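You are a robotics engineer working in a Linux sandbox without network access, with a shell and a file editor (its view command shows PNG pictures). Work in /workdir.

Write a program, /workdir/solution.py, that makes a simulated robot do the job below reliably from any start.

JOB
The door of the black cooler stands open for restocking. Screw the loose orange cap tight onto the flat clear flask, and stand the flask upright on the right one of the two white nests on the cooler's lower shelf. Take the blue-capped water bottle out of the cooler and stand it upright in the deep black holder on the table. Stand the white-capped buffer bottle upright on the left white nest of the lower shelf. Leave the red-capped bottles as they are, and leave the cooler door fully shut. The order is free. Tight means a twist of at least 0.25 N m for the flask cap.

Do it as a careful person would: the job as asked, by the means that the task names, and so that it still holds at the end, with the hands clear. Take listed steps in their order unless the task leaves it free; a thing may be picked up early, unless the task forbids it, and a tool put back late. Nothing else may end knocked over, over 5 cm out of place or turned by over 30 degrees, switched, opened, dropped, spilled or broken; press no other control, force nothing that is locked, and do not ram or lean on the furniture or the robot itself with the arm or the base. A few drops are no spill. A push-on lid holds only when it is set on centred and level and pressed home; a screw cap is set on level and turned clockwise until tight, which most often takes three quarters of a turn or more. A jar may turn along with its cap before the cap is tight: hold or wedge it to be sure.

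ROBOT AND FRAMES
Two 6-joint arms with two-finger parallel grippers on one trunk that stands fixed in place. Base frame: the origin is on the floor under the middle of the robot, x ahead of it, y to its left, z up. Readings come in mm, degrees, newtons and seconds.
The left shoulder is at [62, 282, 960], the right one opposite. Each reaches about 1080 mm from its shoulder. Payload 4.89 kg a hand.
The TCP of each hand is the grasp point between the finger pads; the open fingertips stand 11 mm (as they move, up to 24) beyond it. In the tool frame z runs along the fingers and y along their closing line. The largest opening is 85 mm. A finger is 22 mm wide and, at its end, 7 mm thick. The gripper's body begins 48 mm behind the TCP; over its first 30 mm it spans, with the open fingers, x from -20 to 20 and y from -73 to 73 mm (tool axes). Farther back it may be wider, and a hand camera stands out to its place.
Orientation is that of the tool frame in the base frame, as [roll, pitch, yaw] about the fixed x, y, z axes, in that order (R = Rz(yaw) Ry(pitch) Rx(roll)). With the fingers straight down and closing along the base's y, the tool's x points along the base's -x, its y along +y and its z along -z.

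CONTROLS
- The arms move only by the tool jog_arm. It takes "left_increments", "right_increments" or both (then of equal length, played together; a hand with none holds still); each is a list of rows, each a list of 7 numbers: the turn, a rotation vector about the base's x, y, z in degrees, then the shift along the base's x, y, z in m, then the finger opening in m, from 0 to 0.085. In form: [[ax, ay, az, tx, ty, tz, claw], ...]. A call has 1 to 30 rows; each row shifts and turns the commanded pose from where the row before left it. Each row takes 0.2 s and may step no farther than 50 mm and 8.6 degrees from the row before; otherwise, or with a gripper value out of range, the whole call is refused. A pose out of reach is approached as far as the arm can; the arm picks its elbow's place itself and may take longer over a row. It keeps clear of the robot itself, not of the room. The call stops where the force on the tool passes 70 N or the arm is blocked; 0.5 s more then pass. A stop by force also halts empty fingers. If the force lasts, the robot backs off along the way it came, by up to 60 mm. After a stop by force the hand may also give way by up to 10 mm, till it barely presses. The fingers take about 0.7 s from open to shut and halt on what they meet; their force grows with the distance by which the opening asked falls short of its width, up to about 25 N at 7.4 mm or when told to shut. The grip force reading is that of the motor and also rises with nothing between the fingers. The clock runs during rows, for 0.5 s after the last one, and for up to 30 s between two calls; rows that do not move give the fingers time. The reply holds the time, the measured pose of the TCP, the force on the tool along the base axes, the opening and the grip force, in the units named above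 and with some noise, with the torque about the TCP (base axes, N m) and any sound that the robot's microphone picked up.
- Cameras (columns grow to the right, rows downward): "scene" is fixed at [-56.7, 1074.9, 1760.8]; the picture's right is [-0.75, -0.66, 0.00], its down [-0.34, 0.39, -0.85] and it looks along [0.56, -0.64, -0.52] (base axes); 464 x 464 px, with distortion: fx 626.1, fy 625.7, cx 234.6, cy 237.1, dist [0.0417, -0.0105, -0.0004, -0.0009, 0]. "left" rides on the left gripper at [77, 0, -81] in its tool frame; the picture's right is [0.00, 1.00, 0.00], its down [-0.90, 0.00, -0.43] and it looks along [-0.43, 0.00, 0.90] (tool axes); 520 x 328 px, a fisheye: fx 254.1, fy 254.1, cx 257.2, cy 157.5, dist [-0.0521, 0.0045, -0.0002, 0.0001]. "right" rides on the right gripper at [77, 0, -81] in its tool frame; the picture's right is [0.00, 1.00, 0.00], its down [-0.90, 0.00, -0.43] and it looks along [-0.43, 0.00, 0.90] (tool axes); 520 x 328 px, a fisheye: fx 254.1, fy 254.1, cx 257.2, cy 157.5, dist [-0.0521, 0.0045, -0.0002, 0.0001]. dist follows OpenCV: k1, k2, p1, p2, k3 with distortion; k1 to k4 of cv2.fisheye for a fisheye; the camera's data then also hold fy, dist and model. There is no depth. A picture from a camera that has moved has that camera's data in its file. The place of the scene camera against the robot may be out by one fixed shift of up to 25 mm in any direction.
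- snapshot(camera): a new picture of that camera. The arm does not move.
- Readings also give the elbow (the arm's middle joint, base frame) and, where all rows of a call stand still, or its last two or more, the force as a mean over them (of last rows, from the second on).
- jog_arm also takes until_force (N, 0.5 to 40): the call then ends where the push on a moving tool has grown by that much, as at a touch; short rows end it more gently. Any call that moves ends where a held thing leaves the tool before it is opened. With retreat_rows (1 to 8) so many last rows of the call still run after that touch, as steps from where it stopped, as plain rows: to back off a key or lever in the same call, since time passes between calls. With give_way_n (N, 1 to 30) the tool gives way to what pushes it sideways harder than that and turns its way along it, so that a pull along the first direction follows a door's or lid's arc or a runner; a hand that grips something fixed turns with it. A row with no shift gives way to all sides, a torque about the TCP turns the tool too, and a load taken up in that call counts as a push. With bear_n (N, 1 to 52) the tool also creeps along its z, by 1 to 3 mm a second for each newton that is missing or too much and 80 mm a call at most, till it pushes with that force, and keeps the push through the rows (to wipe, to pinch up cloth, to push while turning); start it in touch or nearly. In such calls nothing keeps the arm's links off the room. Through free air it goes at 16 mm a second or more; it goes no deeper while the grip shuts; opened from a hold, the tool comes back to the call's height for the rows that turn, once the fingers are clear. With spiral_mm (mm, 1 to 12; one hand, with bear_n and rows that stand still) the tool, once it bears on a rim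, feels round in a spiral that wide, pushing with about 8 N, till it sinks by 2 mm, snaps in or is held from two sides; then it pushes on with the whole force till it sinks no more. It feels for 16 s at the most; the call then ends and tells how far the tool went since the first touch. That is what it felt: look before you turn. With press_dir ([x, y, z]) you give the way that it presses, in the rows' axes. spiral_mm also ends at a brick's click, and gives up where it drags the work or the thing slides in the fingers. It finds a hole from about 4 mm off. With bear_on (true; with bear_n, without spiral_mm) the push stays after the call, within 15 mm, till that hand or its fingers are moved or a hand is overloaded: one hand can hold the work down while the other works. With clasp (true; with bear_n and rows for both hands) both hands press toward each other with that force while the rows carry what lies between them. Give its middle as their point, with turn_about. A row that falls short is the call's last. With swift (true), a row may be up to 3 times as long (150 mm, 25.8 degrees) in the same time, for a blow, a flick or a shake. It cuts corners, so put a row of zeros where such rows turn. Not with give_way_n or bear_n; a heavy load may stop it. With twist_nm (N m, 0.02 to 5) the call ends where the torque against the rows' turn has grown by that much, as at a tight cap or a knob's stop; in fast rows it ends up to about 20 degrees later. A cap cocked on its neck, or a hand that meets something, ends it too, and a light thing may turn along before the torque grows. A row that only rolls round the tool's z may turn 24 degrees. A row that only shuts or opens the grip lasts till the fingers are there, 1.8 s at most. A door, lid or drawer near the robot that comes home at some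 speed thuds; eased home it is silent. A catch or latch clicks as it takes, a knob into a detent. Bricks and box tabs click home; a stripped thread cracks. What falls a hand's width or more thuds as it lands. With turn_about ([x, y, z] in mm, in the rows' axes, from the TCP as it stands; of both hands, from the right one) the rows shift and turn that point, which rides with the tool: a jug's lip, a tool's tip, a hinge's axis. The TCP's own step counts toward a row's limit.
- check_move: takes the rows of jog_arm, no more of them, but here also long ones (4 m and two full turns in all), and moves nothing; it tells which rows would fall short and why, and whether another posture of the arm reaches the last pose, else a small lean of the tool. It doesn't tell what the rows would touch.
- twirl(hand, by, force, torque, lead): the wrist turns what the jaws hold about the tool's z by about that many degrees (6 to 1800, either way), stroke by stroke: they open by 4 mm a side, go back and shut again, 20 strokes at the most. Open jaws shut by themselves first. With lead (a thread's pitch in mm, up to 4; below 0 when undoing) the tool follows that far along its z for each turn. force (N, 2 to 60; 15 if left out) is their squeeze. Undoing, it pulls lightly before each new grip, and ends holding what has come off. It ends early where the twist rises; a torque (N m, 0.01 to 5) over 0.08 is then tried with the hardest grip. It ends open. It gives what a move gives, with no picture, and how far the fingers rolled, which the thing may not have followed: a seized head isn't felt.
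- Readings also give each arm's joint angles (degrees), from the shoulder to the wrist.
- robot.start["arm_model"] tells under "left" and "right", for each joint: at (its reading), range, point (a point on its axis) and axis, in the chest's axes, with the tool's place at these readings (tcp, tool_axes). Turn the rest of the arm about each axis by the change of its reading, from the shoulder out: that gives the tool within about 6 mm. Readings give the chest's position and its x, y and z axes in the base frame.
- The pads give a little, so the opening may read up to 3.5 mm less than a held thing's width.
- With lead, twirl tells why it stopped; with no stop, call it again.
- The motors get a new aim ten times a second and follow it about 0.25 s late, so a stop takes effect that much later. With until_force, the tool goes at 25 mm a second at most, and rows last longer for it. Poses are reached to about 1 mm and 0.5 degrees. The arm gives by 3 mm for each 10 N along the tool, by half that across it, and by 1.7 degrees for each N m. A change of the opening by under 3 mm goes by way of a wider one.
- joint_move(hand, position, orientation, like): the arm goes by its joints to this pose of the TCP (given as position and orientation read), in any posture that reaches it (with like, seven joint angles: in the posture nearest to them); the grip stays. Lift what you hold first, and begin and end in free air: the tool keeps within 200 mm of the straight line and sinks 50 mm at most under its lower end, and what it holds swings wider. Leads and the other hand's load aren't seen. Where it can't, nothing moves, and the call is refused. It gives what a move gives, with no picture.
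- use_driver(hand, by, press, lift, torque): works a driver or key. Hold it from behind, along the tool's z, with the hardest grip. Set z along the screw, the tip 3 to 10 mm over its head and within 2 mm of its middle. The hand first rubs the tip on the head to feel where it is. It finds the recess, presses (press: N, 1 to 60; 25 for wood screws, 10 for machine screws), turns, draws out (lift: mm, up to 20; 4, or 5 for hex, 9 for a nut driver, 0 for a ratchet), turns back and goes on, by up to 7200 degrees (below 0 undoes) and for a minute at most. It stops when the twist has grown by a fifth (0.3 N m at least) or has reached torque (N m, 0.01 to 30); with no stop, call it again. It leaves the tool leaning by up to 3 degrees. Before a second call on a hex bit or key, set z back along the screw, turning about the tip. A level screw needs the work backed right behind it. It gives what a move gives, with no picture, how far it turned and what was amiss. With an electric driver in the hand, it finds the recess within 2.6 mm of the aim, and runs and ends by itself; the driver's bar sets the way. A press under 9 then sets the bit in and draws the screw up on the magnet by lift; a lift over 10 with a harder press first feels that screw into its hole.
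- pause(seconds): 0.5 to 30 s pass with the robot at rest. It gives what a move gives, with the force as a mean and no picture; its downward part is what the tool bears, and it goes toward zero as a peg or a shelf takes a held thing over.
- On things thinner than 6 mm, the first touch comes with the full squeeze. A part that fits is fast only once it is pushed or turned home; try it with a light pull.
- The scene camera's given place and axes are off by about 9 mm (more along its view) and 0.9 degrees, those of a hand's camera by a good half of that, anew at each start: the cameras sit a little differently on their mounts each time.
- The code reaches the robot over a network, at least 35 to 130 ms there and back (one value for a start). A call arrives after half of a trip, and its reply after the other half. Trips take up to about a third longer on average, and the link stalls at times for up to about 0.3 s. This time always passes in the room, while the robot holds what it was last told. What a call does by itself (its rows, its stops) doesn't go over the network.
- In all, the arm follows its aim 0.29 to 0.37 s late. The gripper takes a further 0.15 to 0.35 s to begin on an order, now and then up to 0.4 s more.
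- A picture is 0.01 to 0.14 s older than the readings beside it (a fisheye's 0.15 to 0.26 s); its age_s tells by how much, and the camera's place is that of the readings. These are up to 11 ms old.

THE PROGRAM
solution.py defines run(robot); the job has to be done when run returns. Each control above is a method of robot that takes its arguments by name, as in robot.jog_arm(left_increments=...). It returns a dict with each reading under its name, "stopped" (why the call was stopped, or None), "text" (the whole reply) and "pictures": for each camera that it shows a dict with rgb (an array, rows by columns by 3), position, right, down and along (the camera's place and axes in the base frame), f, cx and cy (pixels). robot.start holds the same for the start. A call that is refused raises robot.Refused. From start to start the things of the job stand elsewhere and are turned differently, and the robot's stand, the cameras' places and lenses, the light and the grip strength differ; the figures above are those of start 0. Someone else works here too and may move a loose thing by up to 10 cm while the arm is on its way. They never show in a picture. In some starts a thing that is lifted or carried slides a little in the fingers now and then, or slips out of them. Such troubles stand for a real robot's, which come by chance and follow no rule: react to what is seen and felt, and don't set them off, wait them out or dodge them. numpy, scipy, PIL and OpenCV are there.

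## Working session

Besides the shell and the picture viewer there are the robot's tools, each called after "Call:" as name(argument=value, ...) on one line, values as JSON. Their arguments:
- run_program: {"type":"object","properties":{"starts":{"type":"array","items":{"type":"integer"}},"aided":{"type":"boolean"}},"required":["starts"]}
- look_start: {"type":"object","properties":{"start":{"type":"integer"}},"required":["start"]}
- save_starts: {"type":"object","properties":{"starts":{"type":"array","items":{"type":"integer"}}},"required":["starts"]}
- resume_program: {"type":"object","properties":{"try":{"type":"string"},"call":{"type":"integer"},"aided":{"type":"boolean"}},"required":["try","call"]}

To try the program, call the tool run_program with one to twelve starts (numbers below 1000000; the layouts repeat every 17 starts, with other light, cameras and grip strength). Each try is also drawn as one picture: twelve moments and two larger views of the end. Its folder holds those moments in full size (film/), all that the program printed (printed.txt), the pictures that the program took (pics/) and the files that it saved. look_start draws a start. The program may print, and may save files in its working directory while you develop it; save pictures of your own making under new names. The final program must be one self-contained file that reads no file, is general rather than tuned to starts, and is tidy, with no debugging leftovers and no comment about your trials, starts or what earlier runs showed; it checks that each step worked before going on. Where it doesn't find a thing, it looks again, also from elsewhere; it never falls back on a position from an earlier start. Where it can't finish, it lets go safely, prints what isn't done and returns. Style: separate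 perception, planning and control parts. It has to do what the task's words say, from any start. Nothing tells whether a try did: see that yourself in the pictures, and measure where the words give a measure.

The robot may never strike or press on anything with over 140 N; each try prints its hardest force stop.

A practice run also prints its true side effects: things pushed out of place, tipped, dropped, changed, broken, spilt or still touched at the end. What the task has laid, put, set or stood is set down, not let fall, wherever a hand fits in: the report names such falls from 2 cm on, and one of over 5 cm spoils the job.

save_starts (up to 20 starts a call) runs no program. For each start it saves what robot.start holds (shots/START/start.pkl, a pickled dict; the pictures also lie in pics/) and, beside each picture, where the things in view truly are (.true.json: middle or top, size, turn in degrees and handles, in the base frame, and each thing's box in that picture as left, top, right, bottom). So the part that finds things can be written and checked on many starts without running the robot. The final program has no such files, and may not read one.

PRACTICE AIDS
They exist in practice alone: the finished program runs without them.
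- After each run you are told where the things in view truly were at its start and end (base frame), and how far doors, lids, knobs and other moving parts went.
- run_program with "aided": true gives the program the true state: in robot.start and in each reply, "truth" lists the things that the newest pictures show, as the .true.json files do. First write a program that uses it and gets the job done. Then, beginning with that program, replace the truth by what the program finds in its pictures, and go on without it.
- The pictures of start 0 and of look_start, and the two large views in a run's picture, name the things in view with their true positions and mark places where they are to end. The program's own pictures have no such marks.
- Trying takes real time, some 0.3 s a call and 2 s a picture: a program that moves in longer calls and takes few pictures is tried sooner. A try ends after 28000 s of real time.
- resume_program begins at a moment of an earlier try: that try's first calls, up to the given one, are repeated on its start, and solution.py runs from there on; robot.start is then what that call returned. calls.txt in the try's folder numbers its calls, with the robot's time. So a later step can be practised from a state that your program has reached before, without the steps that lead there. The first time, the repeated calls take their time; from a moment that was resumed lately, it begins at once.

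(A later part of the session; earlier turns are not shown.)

```bash
cd /workdir; for r in runs/016*; do echo == $r; cat $r/printed.txt | cut -c1-230; done
```

```text
== runs/016_start3
capgrip t 34.9 l [850. 550. 827.] w 28.3 32.3 
 t 46.9 l [847. 407. 994.] w 28.3 32.7 flask cap rel [-0.  0. 18.]->[ 0.  0. 18.] tilt 14 
 t 54.0 l [842. 416. 977.] w 28.3 32.6 flask cap rel [ 1.  0. 19.]->[ 0. -0. 18.] tilt 0 
hook -3.1 -10.7 t 55.6 l [843. 416. 972.] w 28.3 33.2 
turned t 71.8 l [843. 416. 964.] w 27.8 32.4 
 t 74.0 l [843. 416. 964.] w 45.2 0.0 MOVED culture flask [843. 415. 878.]->[847. 405. 879.] yaw -68.0 tilt 3 MOVED flask cap [843. 415. 952.]->[845. 408. 953.] yaw 16.0 tilt 3 
 t 78.3 l [842. 416. 957.] w 45.2 0.0 MOVED culture flask [847. 405. 879.]->[849. 402. 878.] yaw -66.0 tilt 0 MOVED flask cap [845. 408. 953.]->[849. 402. 952.] yaw 18.0 tilt 0 
regrasp t 80.2 l [842. 416. 957.] w 26.3 32.7 
meet t 120.1 l [-339.  180. 1117.] w 26.3 33.3 
rgrip t 124.5 r [-340.  174. 1020.] w 39.9 32.4 
tight [0.03, 0.08, 0.12, 0.09, 0.16, 0.16, 0.29, 0.37] [-0.17, -0.5, 0.45] [-0.67, -0.85, -0.33] -30.7 None
 t 141.8 l [-332.  173. 1116.] w 45.2 0.1 MOVED culture flask [-347.  171. 1037.]->[-342.  168. 1037.] yaw -99.0 tilt 1 MOVED flask cap [-350.  171. 1111.]->[-343.  167. 1111.] yaw -76.0 tilt 1 
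 t 146.5 l [-345.  185. 1118.] w 25.1 32.8 culture f rel [-15.   9.  81.]->[-15.   2.  82.] tilt 2 flask cap rel [-18.   8.   7.]->[-17.   0.   8.] tilt 2 
 t 149.9 r [-346.  175. 1019.] w 75.1 0.0 MOVED culture flask [-346.  168. 1036.]->[-350.  169. 1036.] yaw -99.0 tilt 1 MOVED flask cap [-348.  168. 1110.]->[-351.  169. 1109.] yaw -76.0 tilt 1 
 t 151.7 r [-350.   90. 1020.] w 75.1 0.0 MOVED culture flask [-346.  168. 1036.]->[-350.  169. 1036.] yaw -99.0 tilt 1 MOVED flask cap [-348.  168. 1110.]->[-351.  169. 1109.] yaw -76.0 tilt 1 
 t 155.2 r [-395.  -27. 1233.] w 75.1 0.0 MOVED culture flask [-346.  168. 1036.]->[-350.  169. 1036.] yaw -99.0 tilt 1 MOVED flask cap [-348.  168. 1110.]->[-351.  169. 1109.] yaw -76.0 tilt 1 
 t 163.6 l [ 202.  254. 1159.] w 25.1 33.4 culture f rel [-15.   2.  82.]->[-15.   2.  82.] tilt 3 flask cap rel [-17.   0.   9.]->[-17.   0.   9.] tilt 3 
fdown t 177.3 l [842. 416. 961.] w 24.9 32.9 
 t 179.4 l [842. 416. 961.] w 85.2 0.0 MOVED culture flask [857. 417. 879.]->[854. 419. 878.] yaw 2.0 tilt 0 MOVED flask cap [859. 416. 952.]->[854. 419. 951.] yaw 25.0 tilt 0 
    culture flask {'centre': [854.0, 419.0, 878.0], 'yaw': 2.0, 'tilt': 0, 'foot_top_z': [800.0, 956.0]}
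    flask cap {'centre': [854.0, 419.0, 951.0], 'yaw': 25.0, 'tilt': 0, 'foot_top_z': [943.0, 960.0]}
grip culture flask t 205.9 l [843. 418. 885.] w 39.0 32.3 
down t 226.5 l [ 789.  -82. 1102.] w 38.4 32.0 
    culture flask {'centre': [800.0, -85.0, 1093.0], 'yaw': -14.0, 'tilt': 0, 'foot_top_z': [1015.0, 1171.0]}
    lower right cooler nest {'top': [800.0, -85.0, 1015.0], 'yaw': -90.0}
grip sterile water bottle t 241.5 l [ 816.   47. 1115.] w 71.2 33.2 
down t 261.6 l [689. 519. 906.] w 71.2 32.8 
    sterile water bottle {'centre': [692.0, 519.0, 894.0], 'yaw': -44.0, 'tilt': 0, 'foot_top_z': [806.0, 982.0]}
    deep plate holder seat {'top': [690.0, 520.0, 806.0], 'yaw': -90.0}
 t 269.5 l [ 627.  698. 1055.] w 84.8 0.0 stopped in row 8 (left hand): the force on the tool passed its limit at 70 N (the readings are from after the stop); the commanded pose is now the measured one
 t 270.8 l [ 630.  701. 1010.] w 84.8 0.2 stopped in row 4 (left hand): the force on the tool passed its limit at 70 N (the readings are from after the stop); the commanded pose is now the measured one
 t 270.8 l [ 630.  701. 1010.] w 84.8 0.2 stopped in row 4 (left hand): the force on the tool passed its limit at 70 N (the readings are from after the stop); the commanded pose is now the measured one
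grip buffer bottle t 275.7 l [738. 718. 901.] w 72.7 32.9 
 t 276.8 l [736. 720. 915.] w 72.7 32.7 stopped in row 3 (left hand): the arm was blocked; the commanded pose is now the measured one
 t 276.8 l [736. 720. 915.] w 72.7 32.7 stopped in row 3 (left hand): the arm was blocked; the commanded pose is now the measured one
 t 277.8 l [736. 720. 925.] w 72.7 32.8 stopped in row 3 (left hand): the arm was blocked; the commanded pose is now the measured one
 t 277.8 l [736. 720. 925.] w 72.7 32.8 stopped in row 3 (left hand): the arm was blocked; the commanded pose is now the measured one
down t 295.2 l [ 798.   51. 1116.] w 72.7 33.0 
    buffer bottle {'centre': [800.0, 50.0, 1103.0], 'yaw': -15.0, 'tilt': 0, 'foot_top_z': [1015.0, 1191.0]}
    lower left cooler nest {'top': [800.0, 50.0, 1015.0], 'yaw': -90.0}
60 [ 0.2  1.3 -0.3] [0.3, 0.1, 0.2] 58.8
35 [ 1.1 -2.1 -0.5] [0.3, 0.1, -0.6] 34.3
8 [-1.   1.   0.4] [0.4, -0.4, 0.4] 7.3
5 [ 0.4 -0.1 -0.1] [-0.7, -0.2, 0.4] 4.3
[-6.3  0.6 -0. ] [-1.3, 0.9, 1.3] -0.0
   TEXT ['head pan, tilt: [6.4, 48.9]', 'heard: click', 'stops so far: 4, the hardest at 70 N', "stopped in row 19 (right hand): the force on the tool changed by as much as was asked; the commanded pose now lies on the row's line,
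== runs/016_start4
capgrip t 33.7 l [899. 549. 826.] w 28.6 20.9 
 t 43.5 l [ 911.  485. 1003.] w 28.6 19.9 flask cap rel [ 1. -0. 17.]->[ 1. -0. 17.] tilt 4 SHORT out of reach, approached as far as the arm can: row 1 (row 1: joint 3 at its end (1 is at the shoulder); short by 4.0 mm and 2.0 deg
right_positi
 t 47.4 l [904. 484. 985.] w 28.6 20.6 flask cap rel [ 1. -0. 17.]->[ 1. -0. 18.] tilt 7 
 t 48.8 l [904. 483. 984.] w 28.6 20.6 SHORT out of reach, approached as far as the arm can: row 3 (row 3: joint 3 at its end (1 is at the shoulder); short by 4.0 mm and 1.0 degrees)
right_positi
hook 3.5 1.5 t 50.0 l [904. 484. 984.] w 28.6 21.0 
 t 51.0 l [ 901.  484. 1006.] w 28.6 20.8 SHORT out of reach, approached as far as the arm can: row 1 (row 1: joint 3 at its end (1 is at the shoulder); short by 7.0 mm and 0.0 degrees)
right_positi
 t 51.9 l [ 902.  484. 1008.] w 28.6 20.5 SHORT out of reach, approached as far as the arm can: row 1 (row 1: joint 3 at its end (1 is at the shoulder); short by 14.0 mm and 0.0 degrees)
right_posit
 t 54.2 l [ 909.  485. 1011.] w 28.6 21.2 flask cap rel [ 1.  0. 17.]->[ 1.  0. 18.] tilt 0 
 t 55.6 l [ 912.  485. 1005.] w 28.6 20.3 flask cap rel [ 1.  0. 18.]->[ 0. -0. 18.] tilt 4 SHORT out of reach, approached as far as the arm can: row 1 (row 1: joint 3 at its end (1 is at the shoulder); short by 4.0 mm and 3.0 deg
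right_positi
 t 59.7 l [905. 484. 986.] w 28.6 20.5 flask cap rel [ 0. -0. 18.]->[ 1.  0. 18.] tilt 7 
 t 65.7 l [890. 482. 982.] w 28.6 21.1 culture f rel [  1.  17. 107.]->[  1.   7. 104.] tilt 2 
hook 5.1 -0.8 t 67.0 l [891. 483. 981.] w 28.6 20.6 
 t 71.4 l [ 909.  484. 1010.] w 28.6 21.0 flask cap rel [ 1. -0. 17.]->[ 1.  0. 18.] tilt 0 
 t 72.6 l [ 912.  485. 1004.] w 28.6 21.0 flask cap rel [ 1.  0. 18.]->[ 1. -0. 17.] tilt 4 SHORT out of reach, approached as far as the arm can: row 1 (row 1: joint 3 at its end (1 is at the shoulder); short by 4.0 mm and 3.0 deg
right_positi
 t 76.7 l [905. 484. 986.] w 28.6 20.9 flask cap rel [ 1. -0. 17.]->[ 1. -0. 18.] tilt 7 
 t 78.8 l [902. 483. 984.] w 28.6 20.9 SHORT out of reach, approached as far as the arm can: row 6 (row 6: joint 3 at its end (1 is at the shoulder); short by 4.0 mm and 1.0 degrees)
right_positi
hook 5.3 1.7 t 79.9 l [903. 483. 984.] w 28.6 20.7 
 t 82.4 l [ 899.  483. 1012.] w 28.6 20.6 SHORT out of reach, approached as far as the arm can: row 1 (row 1: joint 3 at its end (1 is at the shoulder); short by 15.0 mm and 0.0 degrees)
right_posit
 t 84.7 l [ 909.  486. 1010.] w 28.6 21.3 flask cap rel [ 2. -0. 17.]->[ 1. -0. 17.] tilt 0 
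 t 86.2 l [ 912.  484. 1004.] w 28.6 20.6 flask cap rel [ 1. -0. 17.]->[ 1.  1. 18.] tilt 4 SHORT out of reach, approached as far as the arm can: row 1 (row 1: joint 3 at its end (1 is at the shoulder); short by 4.0 mm and 3.0 deg
right_positi
 t 90.2 l [904. 485. 985.] w 28.6 20.6 flask cap rel [ 1.  1. 18.]->[ 1.  0. 17.] tilt 7 
 t 91.6 l [903. 484. 985.] w 28.6 20.9 SHORT out of reach, approached as far as the arm can: row 3 (row 3: joint 3 at its end (1 is at the shoulder); short by 4.0 mm and 1.0 degrees)
right_positi
hook 4.1 2.2 t 92.8 l [905. 485. 984.] w 28.6 20.9 
 t 93.8 l [ 903.  484. 1007.] w 28.6 20.4 SHORT out of reach, approached as far as the arm can: row 1 (row 1: joint 3 at its end (1 is at the shoulder); short by 7.0 mm and 0.0 degrees)
right_positi
 t 95.5 l [ 902.  484. 1007.] w 45.1 0.1 MOVED flask cap [901. 485. 989.]->[826. 483. 808.] yaw -62.0 tilt 180 
turned t 106.8 l [909. 485. 965.] w 11.1 20.9 
   TEXT []
lost t 107.9 l [909. 485. 965.] w 11.1 20.6 
{'culture flask': array([910., 485., 878.]), 'lower right cooler nest': array([ 850.,  -85., 1015.]), 'sterile water bottle': array([ 850.,   50., 1103.]), 'deep plate holder seat': array([740., 386., 806.]), 'buffer bottle': arra
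== runs/016_start5
capgrip t 33.2 l [850. 500. 827.] w 28.4 28.2 
 t 44.8 l [885. 429. 994.] w 28.4 28.2 flask cap rel [ 0. -0. 18.]->[ 1.  0. 18.] tilt 14 
 t 51.7 l [884. 419. 978.] w 28.4 27.5 flask cap rel [ 0. -0. 18.]->[ 1. -0. 18.] tilt 0 
hook -2.8 -10.7 t 53.5 l [884. 419. 972.] w 28.4 28.1 
turned t 63.6 l [884. 417. 962.] w 28.6 27.7 
regrasp t 70.7 l [884. 419. 958.] w 27.9 28.3 
 t 91.6 l [ 882.  418. 1124.] w 27.9 27.3 SHORT out of reach, approached as far as the arm can: row 5 (row 5: joint 3 at its end (1 is at the shoulder); short by 35.0 mm and 0.0 degrees)
right_posit
 t 91.6 l [ 882.  418. 1124.] w 27.9 27.3 SHORT out of reach, approached as far as the arm can: row 5 (row 5: joint 3 at its end (1 is at the shoulder); short by 35.0 mm and 0.0 degrees)
right_posit
meet t 111.6 l [-338.  180. 1118.] w 27.9 27.7 
rgrip t 116.0 r [-340.  175. 1022.] w 38.8 27.6 
tight [-0.01, 0.06, 0.06, 0.06, 0.03, 0.02, 0.01, 0.0, 0.2, 0.33, 0.44] [-0.01, 0.03, 0.45] [-0.14, -0.18, -0.45] -55.1 None
 t 166.4 l [ 855.  420. 1167.] w 28.5 28.1 SHORT out of reach, approached as far as the arm can: row 10 (row 10: joint 3 at its end (1 is at the shoulder); short by 31.0 mm and 0.0 degrees)
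right_pos
 t 166.4 l [ 855.  420. 1167.] w 28.5 28.1 SHORT out of reach, approached as far as the arm can: row 10 (row 10: joint 3 at its end (1 is at the shoulder); short by 31.0 mm and 0.0 degrees)
right_pos
fdown t 171.8 l [882. 420. 958.] w 28.5 28.0 
    culture flask {'centre': [883.0, 420.0, 878.0], 'yaw': -179.0, 'tilt': 0, 'foot_top_z': [800.0, 956.0]}
    flask cap {'centre': [883.0, 420.0, 951.0], 'yaw': 165.0, 'tilt': 0, 'foot_top_z': [943.0, 960.0]}
grip culture flask t 200.9 l [871. 419. 885.] w 38.6 27.9 
down t 221.7 l [ 787. -133. 1099.] w 38.6 27.8 
    culture flask {'centre': [799.0, -136.0, 1093.0], 'yaw': 166.0, 'tilt': 0, 'foot_top_z': [1015.0, 1171.0]}
    lower right cooler nest {'top': [800.0, -135.0, 1015.0], 'yaw': -90.0}
grip sterile water bottle t 236.4 l [ 798.    1. 1116.] w 72.0 27.7 
down t 256.1 l [720. 419. 907.] w 72.0 27.2 
    sterile water bottle {'centre': [723.0, 419.0, 894.0], 'yaw': -80.0, 'tilt': 0, 'foot_top_z': [806.0, 982.0]}
    deep plate holder seat {'top': [722.0, 420.0, 806.0], 'yaw': -90.0}
 t 267.8 l [625. 652. 912.] w 85.1 0.1 stopped in row 4 (left hand): the force on the tool passed its limit at 70 N (the readings are from after the stop); the commanded pose is now the measured one
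grip buffer bottle t 270.4 l [625. 652. 912.] w 0.0 22.6 
   TEXT ['stops so far: 1, the hardest at 70 N']
lost t 271.4 l [625. 652. 912.] w 0.0 22.2 
{'culture flask': array([ 799., -136., 1093.]), 'lower right cooler nest': array([ 800., -135., 1015.]), 'sterile water bottle': array([723., 419., 894.]), 'deep plate holder seat': array([722., 420., 806.]), 'buffer bottle': arra
== runs/016_start6
capgrip t 32.8 l [851. 550. 827.] w 28.3 27.3 
 t 42.8 l [874. 460. 994.] w 28.3 27.1 flask cap rel [ 1. -0. 18.]->[ 1. -0. 18.] tilt 15 
 t 49.6 l [866. 456. 978.] w 28.3 26.7 flask cap rel [ 1. -0. 18.]->[ 1. -0. 18.] tilt 1 
hook -2.7 -10.2 t 51.2 l [866. 456. 972.] w 28.3 26.4 
turned t 62.8 l [865. 457. 962.] w 28.1 26.7 
regrasp t 73.4 l [864. 457. 957.] w 28.0 26.8 
 t 93.7 l [ 864.  457. 1152.] w 28.0 27.0 SHORT out of reach, approached as far as the arm can: row 5 (row 5: joint 3 at its end (1 is at the shoulder); short by 10.0 mm and 0.0 degrees)
right_posit
 t 93.7 l [ 864.  457. 1152.] w 28.0 27.0 SHORT out of reach, approached as far as the arm can: row 5 (row 5: joint 3 at its end (1 is at the shoulder); short by 10.0 mm and 0.0 degrees)
right_posit
meet t 112.3 l [-340.  181. 1118.] w 28.0 26.4 
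rgrip t 116.6 r [-340.  174. 1020.] w 38.8 27.0 
tight [0.05, 0.0, 0.0, 0.0, 0.03, 0.03, 0.02, 0.07, 0.24, 0.36, 0.47] [0.07, -0.16, 0.44] [0.05, 0.02, -0.44] -54.8 None
 t 164.9 l [ 853.  455. 1168.] w 27.6 26.5 SHORT out of reach, approached as far as the arm can: row 10 (row 10: joint 3 at its end (1 is at the shoulder); short by 13.0 mm and 0.0 degrees)
right_pos
 t 164.9 l [ 853.  455. 1168.] w 27.6 26.5 SHORT out of reach, approached as far as the arm can: row 10 (row 10: joint 3 at its end (1 is at the shoulder); short by 13.0 mm and 0.0 degrees)
right_pos
fdown t 170.1 l [864. 456. 957.] w 27.6 26.9 
    culture flask {'centre': [864.0, 456.0, 878.0], 'yaw': -180.0, 'tilt': 0, 'foot_top_z': [800.0, 956.0]}
    flask cap {'centre': [864.0, 456.0, 951.0], 'yaw': -6.0, 'tilt': 0, 'foot_top_z': [943.0, 960.0]}
grip culture flask t 198.3 l [851. 457. 885.] w 38.4 26.9 
down t 218.3 l [ 788.  -82. 1100.] w 38.4 26.3 
    culture flask {'centre': [801.0, -86.0, 1093.0], 'yaw': 166.0, 'tilt': 0, 'foot_top_z': [1015.0, 1171.0]}
    lower right cooler nest {'top': [800.0, -85.0, 1015.0], 'yaw': -90.0}
grip sterile water bottle t 232.7 l [ 799.   33. 1115.] w 73.7 26.9 
down t 251.6 l [688. 412. 906.] w 73.7 26.4 
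    sterile water bottle {'centre': [691.0, 412.0, 894.0], 'yaw': 1.0, 'tilt': 0, 'foot_top_z': [806.0, 982.0]}
    deep plate holder seat {'top': [690.0, 413.0, 806.0], 'yaw': -90.0}
grip buffer bottle t 266.2 l [644. 661. 899.] w 71.1 27.1 
down t 285.2 l [ 799.   50. 1114.] w 71.1 27.3 
    buffer bottle {'centre': [801.0, 50.0, 1103.0], 'yaw': -53.0, 'tilt': 0, 'foot_top_z': [1015.0, 1191.0]}
    lower left cooler nest {'top': [800.0, 50.0, 1015.0], 'yaw': -90.0}
60 [0.1 0.5 0.2] [-0.6, -0.3, 0.8] 58.7
35 [-0.1 -0.4 -0. ] [-0.7, -0.2, 0.3] 34.1
8 [-0.5 -0.5  0.2] [-1.3, 0.0, 0.4] 7.3
5 [ 0.3  0.9 -0.4] [-0.4, 0.4, 0.8] 4.2
[-6.2 -0.9  1.1] [-0.6, -0.3, 0.3] -0.0
   TEXT ['head pan, tilt: [10.9, 49.8]', 'heard: click', "stopped in row 19 (right hand): the force on the tool changed by as much as was asked; the commanded pose now lies on the row's line, as far along as the tool got"]
== runs/016_start7
capgrip t 34.5 l [800. 551. 826.] w 28.5 22.9 
 t 46.8 l [789. 480. 993.] w 28.5 23.0 flask cap rel [-1.  0. 17.]->[-1.  0. 18.] tilt 14 
 t 53.9 l [787. 469. 977.] w 28.5 22.1 flask cap rel [-1.  0. 17.]->[-1.  1. 17.] tilt 0 
hook -2.2 -9.9 t 55.4 l [787. 469. 972.] w 28.5 22.4 
 t 65.9 l [790. 469. 962.] w 28.4 23.1 SHORT out of reach, approached as far as the arm can: row 16 (row 16: joint 6 at its end (1 is at the shoulder); short by 0.0 mm and 1.0 degrees)
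right_posi
turned t 65.9 l [790. 469. 962.] w 28.4 23.1 SHORT out of reach, approached as far as the arm can: row 16 (row 16: joint 6 at its end (1 is at the shoulder); short by 0.0 mm and 1.0 degrees)
right_posi
regrasp t 72.3 l [789. 470. 958.] w 28.1 22.2 
meet t 113.7 l [-340.  180. 1118.] w 28.1 22.8 
rgrip t 118.5 r [-343.  174. 1019.] w 38.4 22.5 
tight [0.01, 0.0, 0.04, 0.03, 0.04, 0.02, 0.04, 0.04, 0.13, 0.29, 0.45] [0.13, 0.1, 0.41] [0.2, 0.19, -0.48] -55.0 None
fdown t 172.8 l [789. 468. 958.] w 28.3 23.0 
    culture flask {'centre': [787.0, 468.0, 878.0], 'yaw': -179.0, 'tilt': 0, 'foot_top_z': [800.0, 956.0]}
    flask cap {'centre': [787.0, 468.0, 951.0], 'yaw': -164.0, 'tilt': 0, 'foot_top_z': [943.0, 960.0]}
 t 200.6 l [776. 470. 884.] w 38.9 23.0 flask cap rel [67.  2. -7.]->[67. -1. -7.] tilt 1 
grip culture flask t 200.6 l [776. 470. 884.] w 38.9 23.0 
down t 220.7 l [ 738.  -83. 1099.] w 38.9 22.7 
    culture flask {'centre': [749.0, -86.0, 1093.0], 'yaw': 166.0, 'tilt': 0, 'foot_top_z': [1015.0, 1171.0]}
    lower right cooler nest {'top': [750.0, -85.0, 1015.0], 'yaw': -90.0}
grip sterile water bottle t 234.6 l [ 747.   51. 1116.] w 72.3 22.6 
down t 253.8 l [636. 433. 907.] w 72.3 22.6 
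    sterile water bottle {'centre': [639.0, 433.0, 894.0], 'yaw': -79.0, 'tilt': 0, 'foot_top_z': [806.0, 982.0]}
    deep plate holder seat {'top': [640.0, 433.0, 806.0], 'yaw': -90.0}
 t 265.9 l [690. 716. 911.] w 85.0 0.1 stopped in row 5 (left hand): the arm was blocked; the commanded pose is now the measured one
 t 268.1 l [690. 715. 912.] w 0.0 16.7 buffer bo rel [-13.  -0.  62.]->[-12.   4.  65.] tilt 0 
grip buffer bottle t 268.1 l [690. 715. 912.] w 0.0 16.7 
   TEXT ['the left forearm leant on something, up to 24 N', 'stops so far: 1']
lost t 269.1 l [690. 715. 912.] w 0.0 18.0 
{'culture flask': array([ 749.,  -86., 1093.]), 'lower right cooler nest': array([ 750.,  -85., 1015.]), 'sterile water bottle': array([639., 433., 894.]), 'deep plate holder seat': array([640., 433., 806.]), 'buffer bottle': arra
== runs/016_start8
capgrip t 34.3 l [850. 500. 826.] w 28.3 20.4 
 t 45.4 l [828. 360. 994.] w 28.3 20.7 flask cap rel [ 1.  1. 18.]->[ 0.  0. 18.] tilt 14 
 t 52.3 l [819. 354. 977.] w 28.3 20.6 flask cap rel [ 1.  1. 18.]->[ 1. -0. 17.] tilt 0 
hook -2.6 -10.4 t 54.2 l [819. 356. 972.] w 28.3 20.6 
 t 61.7 l [818. 353. 964.] w 28.2 20.4 flask cap rel [-2.  3. 10.]->[-2.  0. 10.] tilt 1 
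turned t 65.6 l [819. 353. 962.] w 28.2 20.6 
 t 67.7 l [819. 353. 962.] w 45.2 0.1 MOVED flask cap [817. 352. 952.]->[819. 349. 952.] yaw 126.0 tilt 0 
 t 76.4 l [818. 356. 959.] w 28.8 20.7 culture f rel [ 1. -7. 81.]->[ 1. -2. 80.] tilt 3 flask cap rel [ 1. -7.  7.]->[0. 0. 6.] tilt 3 
regrasp t 76.4 l [818. 356. 959.] w 28.8 20.7 
meet t 114.8 l [-341.  179. 1117.] w 28.8 20.9 
rgrip t 119.1 r [-343.  174. 1021.] w 38.9 20.5 
tight [0.07, 0.03, 0.01, 0.03, 0.01, 0.01, 0.02, 0.03, 0.01, 0.14, 0.3, 0.4] [-0.04, 0.14, 0.42] [0.06, -0.1, -0.4] -62.8 None
fdown t 174.5 l [819. 355. 960.] w 28.3 21.1 
    culture flask {'centre': [817.0, 354.0, 878.0], 'yaw': -1.0, 'tilt': 0, 'foot_top_z': [800.0, 956.0]}
    flask cap {'centre': [817.0, 354.0, 951.0], 'yaw': 20.0, 'tilt': 0, 'foot_top_z': [943.0, 960.0]}
grip culture flask t 201.8 l [806. 355. 885.] w 38.4 20.4 
down t 221.4 l [ 789. -132. 1100.] w 38.4 21.1 
    culture flask {'centre': [800.0, -135.0, 1093.0], 'yaw': -15.0, 'tilt': 0, 'foot_top_z': [1015.0, 1171.0]}
    lower right cooler nest {'top': [800.0, -135.0, 1015.0], 'yaw': -90.0}
grip sterile water bottle t 235.1 l [ 798.   -2. 1114.] w 72.5 20.8 
down t 254.2 l [689. 386. 905.] w 72.5 21.1 
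    sterile water bottle {'centre': [691.0, 386.0, 894.0], 'yaw': -80.0, 'tilt': 0, 'foot_top_z': [806.0, 982.0]}
    deep plate holder seat {'top': [690.0, 386.0, 806.0], 'yaw': -90.0}
grip buffer bottle t 268.3 l [775. 563. 899.] w 71.0 20.5 
down t 287.7 l [ 799.   -1. 1114.] w 71.0 20.7 
    buffer bottle {'centre': [799.0, -1.0, 1103.0], 'yaw': 4.0, 'tilt': 0, 'foot_top_z': [1015.0, 1191.0]}
    lower left cooler nest {'top': [800.0, 0.0, 1015.0], 'yaw': -90.0}
60 [0.2 1.9 0.1] [0.7, -0.2, 0.3] 58.7
35 [ 0.7 -1.6 -0.1] [1.0, 0.3, 0.3] 34.1
8 [-1.8  1.1 -0.3] [-1.0, 0.1, -0.5] 7.4
5 [ 0.6 -0.9 -0. ] [0.0, 0.1, -0.2] 4.3
[-6.1  0.2 -0.4] [-1.6, -0.2, 0.0] -0.0
   TEXT ['heard: click', "stopped in row 19 (right hand): the force on the tool changed by as much as was asked; the commanded pose now lies on the row's line, as far along as the tool got"]
```

```bash
cd /workdir; ls; ls dev runs; cat dev/lib0.py
```

```text
dev
pics
runs
shots
solution.py
start0
summ.py
dev:
c0.npy
cam0.py
coll.py
crop.py
ex1.py
ex10.py
ex11.py
ex2.py
ex3.py
ex4.py
ex5.py
ex6.py
ex7.py
ex8.py
ex9.py
fit0.py
kin0.py
lib0.py
mont.py
rect.py
s2.py

runs:
002_start1
003_start0
004_start0
005_start0
006_start0
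007_start0
008_start0
009_start0
010_start0
011_start1
012_start1
012_start2
013_start1
014_start1
014_start2
015_start1
015_start2
016_start3
016_start4
016_start5
016_start6
016_start7
016_start8
import numpy as np, pickle, time, os
from scipy.spatial.transform import Rotation as Rot
np.set_printoptions(precision=1,suppress=True,linewidth=200)
def Rz(a): return Rot.from_euler('z',a,degrees=True).as_matrix()
def Ry(a): return Rot.from_euler('y',a,degrees=True).as_matrix()
def Rx(a): return Rot.from_euler('x',a,degrees=True).as_matrix()
def tool(az,pitch,roll=0):
    """z along azimuth az, pitched down by pitch; roll 0: camera above, 180: camera below"""
    return Rz(az)@Ry(pitch)@np.array([[0,0,1.],[0,-1,0],[1,0,0]])@Rz(roll)
def ik(p,R,flip=False,side=1):
    p=np.array(p,float);R=np.array(R)
    if side<0:
        M=np.diag([1,-1,1.]);p=M@p;R=M@R@M
    w=p-242*R[:,2]-np.array([60,420,960.])
    d=np.hypot(w[0],w[1])
    if d<134: return None
    az=np.degrees(np.arctan2(w[1],w[0])+np.arcsin(134/d))
    Rl=Rz(-az)@R;wl=Rz(-az)@w
    z=Rl[:,2]
    q5=np.degrees(np.arccos(np.clip(-z[1],-1,1)))*(-1 if flip else 1)
    s=np.sin(np.radians(q5))
    phi=np.degrees(np.arctan2(-z[0]/s,-z[2]/s))
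    a=Ry(phi)[:,0]
    W=wl-100*a
    c=(W[0]**2+W[2]**2-425**2-392**2)/(2*425*392)
    if abs(c)>1: return None
    q3=np.arccos(c)
    q2=np.arctan2(W[0],W[2])-np.arctan2(392*np.sin(q3),425+392*np.cos(q3))
    q2,q3=np.degrees([q2,q3])
    q4=(q2+q3-phi+76.5)%360-76.5
    R0=Ry(phi)@Rx(q5)@np.array([[-1,0,0],[0,0,-1],[0,-1,0.]])
    D=R0.T@Rl
    q6=-np.degrees(np.arctan2(D[1,0],D[0,0]))
    return np.array([-az,q2,0,q3,q4,q5,q6])
def fk(q,side=1):
    R1=Rz(-q[0]);phi=q[1]+q[3]-q[4];B=np.array([60,420,960.])
    E=Ry(q[1])[:,2]*425;W=E+Ry(q[1]+q[3])[:,2]*392
    W2=W+np.array([0,-134,0]);C=W2+100*Ry(phi)[:,0]
    R=R1@Ry(phi)@Rx(q[5])@np.array([[-1,0,0],[0,0,-1],[0,-1,0.]])@Rz(-q[6])
    pts=np.array([B+R1@x for x in (np.array([0,-138,0]),E+[0,-138,0],E+[0,-7,0],W+[0,-7,0],W2,C)])
    p=pts[-1]+242*R[:,2]
    if side<0:
        M=np.diag([1,-1,1.]);p=M@p;R=M@R@M;pts=pts@M
    return p,R,pts
class Arm:
    def __init__(s,robot,h):
        s.r=robot;s.h=h;s.last=robot.start;s.sync();s.w=min(85,robot.start[h+'_width']);s.n=0
    def sync(s):
        s.p=np.array(s.last[s.h+'_position'],float);s.R=Rot.from_euler('xyz',s.last[s.h+'_orientation'],degrees=True).as_matrix()
    def show(s,tag=''):
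        r=s.last;h=s.h
        print(tag,'t',r['t'],'p',r[h+'_position'],'o',r[h+'_orientation'],'F',r[h+'_ft_force'],'T',r[h+'_ft_torque'],'w',r[h+'_width'],r[h+'_finger_force'],'q',r.get(h+'_joint angles'),'stop',r['stopped'],list(r.get('pictures',{}) or {}))
    def jog(s,rows,**k):
        s.last=s.r.jog_arm(**{s.h+'_increments':[[float(x) for x in r] for r in rows]},**k)
        s.sync();return s.last
    def go(s,p=None,R=None,w=None,step=40,dstep=8,**k):
        p=s.p if p is None else np.array(p,float);R=s.R if R is None else R
        if w is not None: s.w=w
        while True:
            rv=Rot.from_matrix(R@s.R.T).as_rotvec(degrees=True);d=p-s.p
            n=int(max(1,np.ceil(np.linalg.norm(d)/step),np.ceil(np.linalg.norm(rv)/dstep)))
            s.jog([[*(rv/n),*(d/n/1000),s.w/1000]]*min(n,30),**k)
            if n<=30 or s.last['stopped']: break
        return s.last
    def grip(s,w):
        s.w=w;return s.jog([[0,0,0,0,0,0,w/1000]])
    def joint(s,q):
        p,R,_=fk(q,1 if s.h=='left' else -1)
        s.last=s.r.joint_move(hand=s.h,position=[float(x) for x in p],orientation=[float(x) for x in Rot.from_matrix(R).as_euler('xyz',degrees=True)],like=[float(x) for x in q])
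        s.sync();return s.last
    def snap(s,name=None,cam=None):
        r=s.r.snapshot(camera=cam or s.h)
        d=dict(r['pictures'][cam or s.h]);d['tcp']=s.p.copy();d['R']=s.R.copy();d['truth']=r.get('truth');d['w']=s.last[s.h+'_width']
        if name: pickle.dump(d,open(name+'.pkl','wb'))
        return d
def T(r,name):
    for t in r.get('truth') or []:
        if t['name']==name: return t
def tr(r,*names):
    for n in names:
        t=T(r,n);print('   ',n,t and {k:v for k,v in t.items() if k not in('name','size','box')})
def extra(r):
    std=('t:','left_','right_','chest','left joints','right joints')
    print('   TEXT',[l for l in r['text'].split('\n') if not l.startswith(std)])
def down(yaw): return Rz(yaw)@tool(0,90,180)
def follow(s,poses,step=40,dstep=8,**k):
    rows=[];p,R=s.p,s.R
    for p2,R2 in poses:
        p2=np.array(p2,float)
        rv=Rot.from_matrix(R2@R.T).as_rotvec(degrees=True);d=p2-p
        n=int(max(1,np.ceil(np.linalg.norm(d)/step),np.ceil(np.linalg.norm(rv)/dstep)))
        rows+=[[*(rv/n),*(d/n/1000),s.w/1000]]*n;p,R=p2,R2
    for i in range(0,len(rows),30):
        s.jog(rows[i:i+30],**k)
        if s.last['stopped']: break
Arm.follow=follow
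def viaq(s,qs,**k):
    q=np.array(s.last[s.h+'_joint angles']);sd=1 if s.h=='left' else -1;P=[]
    for q2 in qs:
        q2=np.array(q2,float);n=int(np.abs(q2-q).max()/6)+1
        P+=[fk(x,sd)[:2] for x in np.linspace(q,q2,n+1)[1:]];q=q2
    s.follow(P,step=49,dstep=8.5,**k)
Arm.viaq=viaq
def fine(s,p,R,tol=0.25,n=4):
    for i in range(n):
        s.last=s.r.pause(seconds=.5);s.sync()
        e=np.array(p)-s.p;a=Rot.from_matrix(R@s.R.T).as_rotvec(degrees=True)
        print('   fine',np.round(e,2).tolist(),np.round(a,2).tolist())
        if np.linalg.norm(e[:2])<tol: break
        s.go(p,R)
Arm.fine=fine
def look(s,name=None):
    s.last=s.r.pause(seconds=.5);s.sync();return s.snap(name)
Arm.look=look
```

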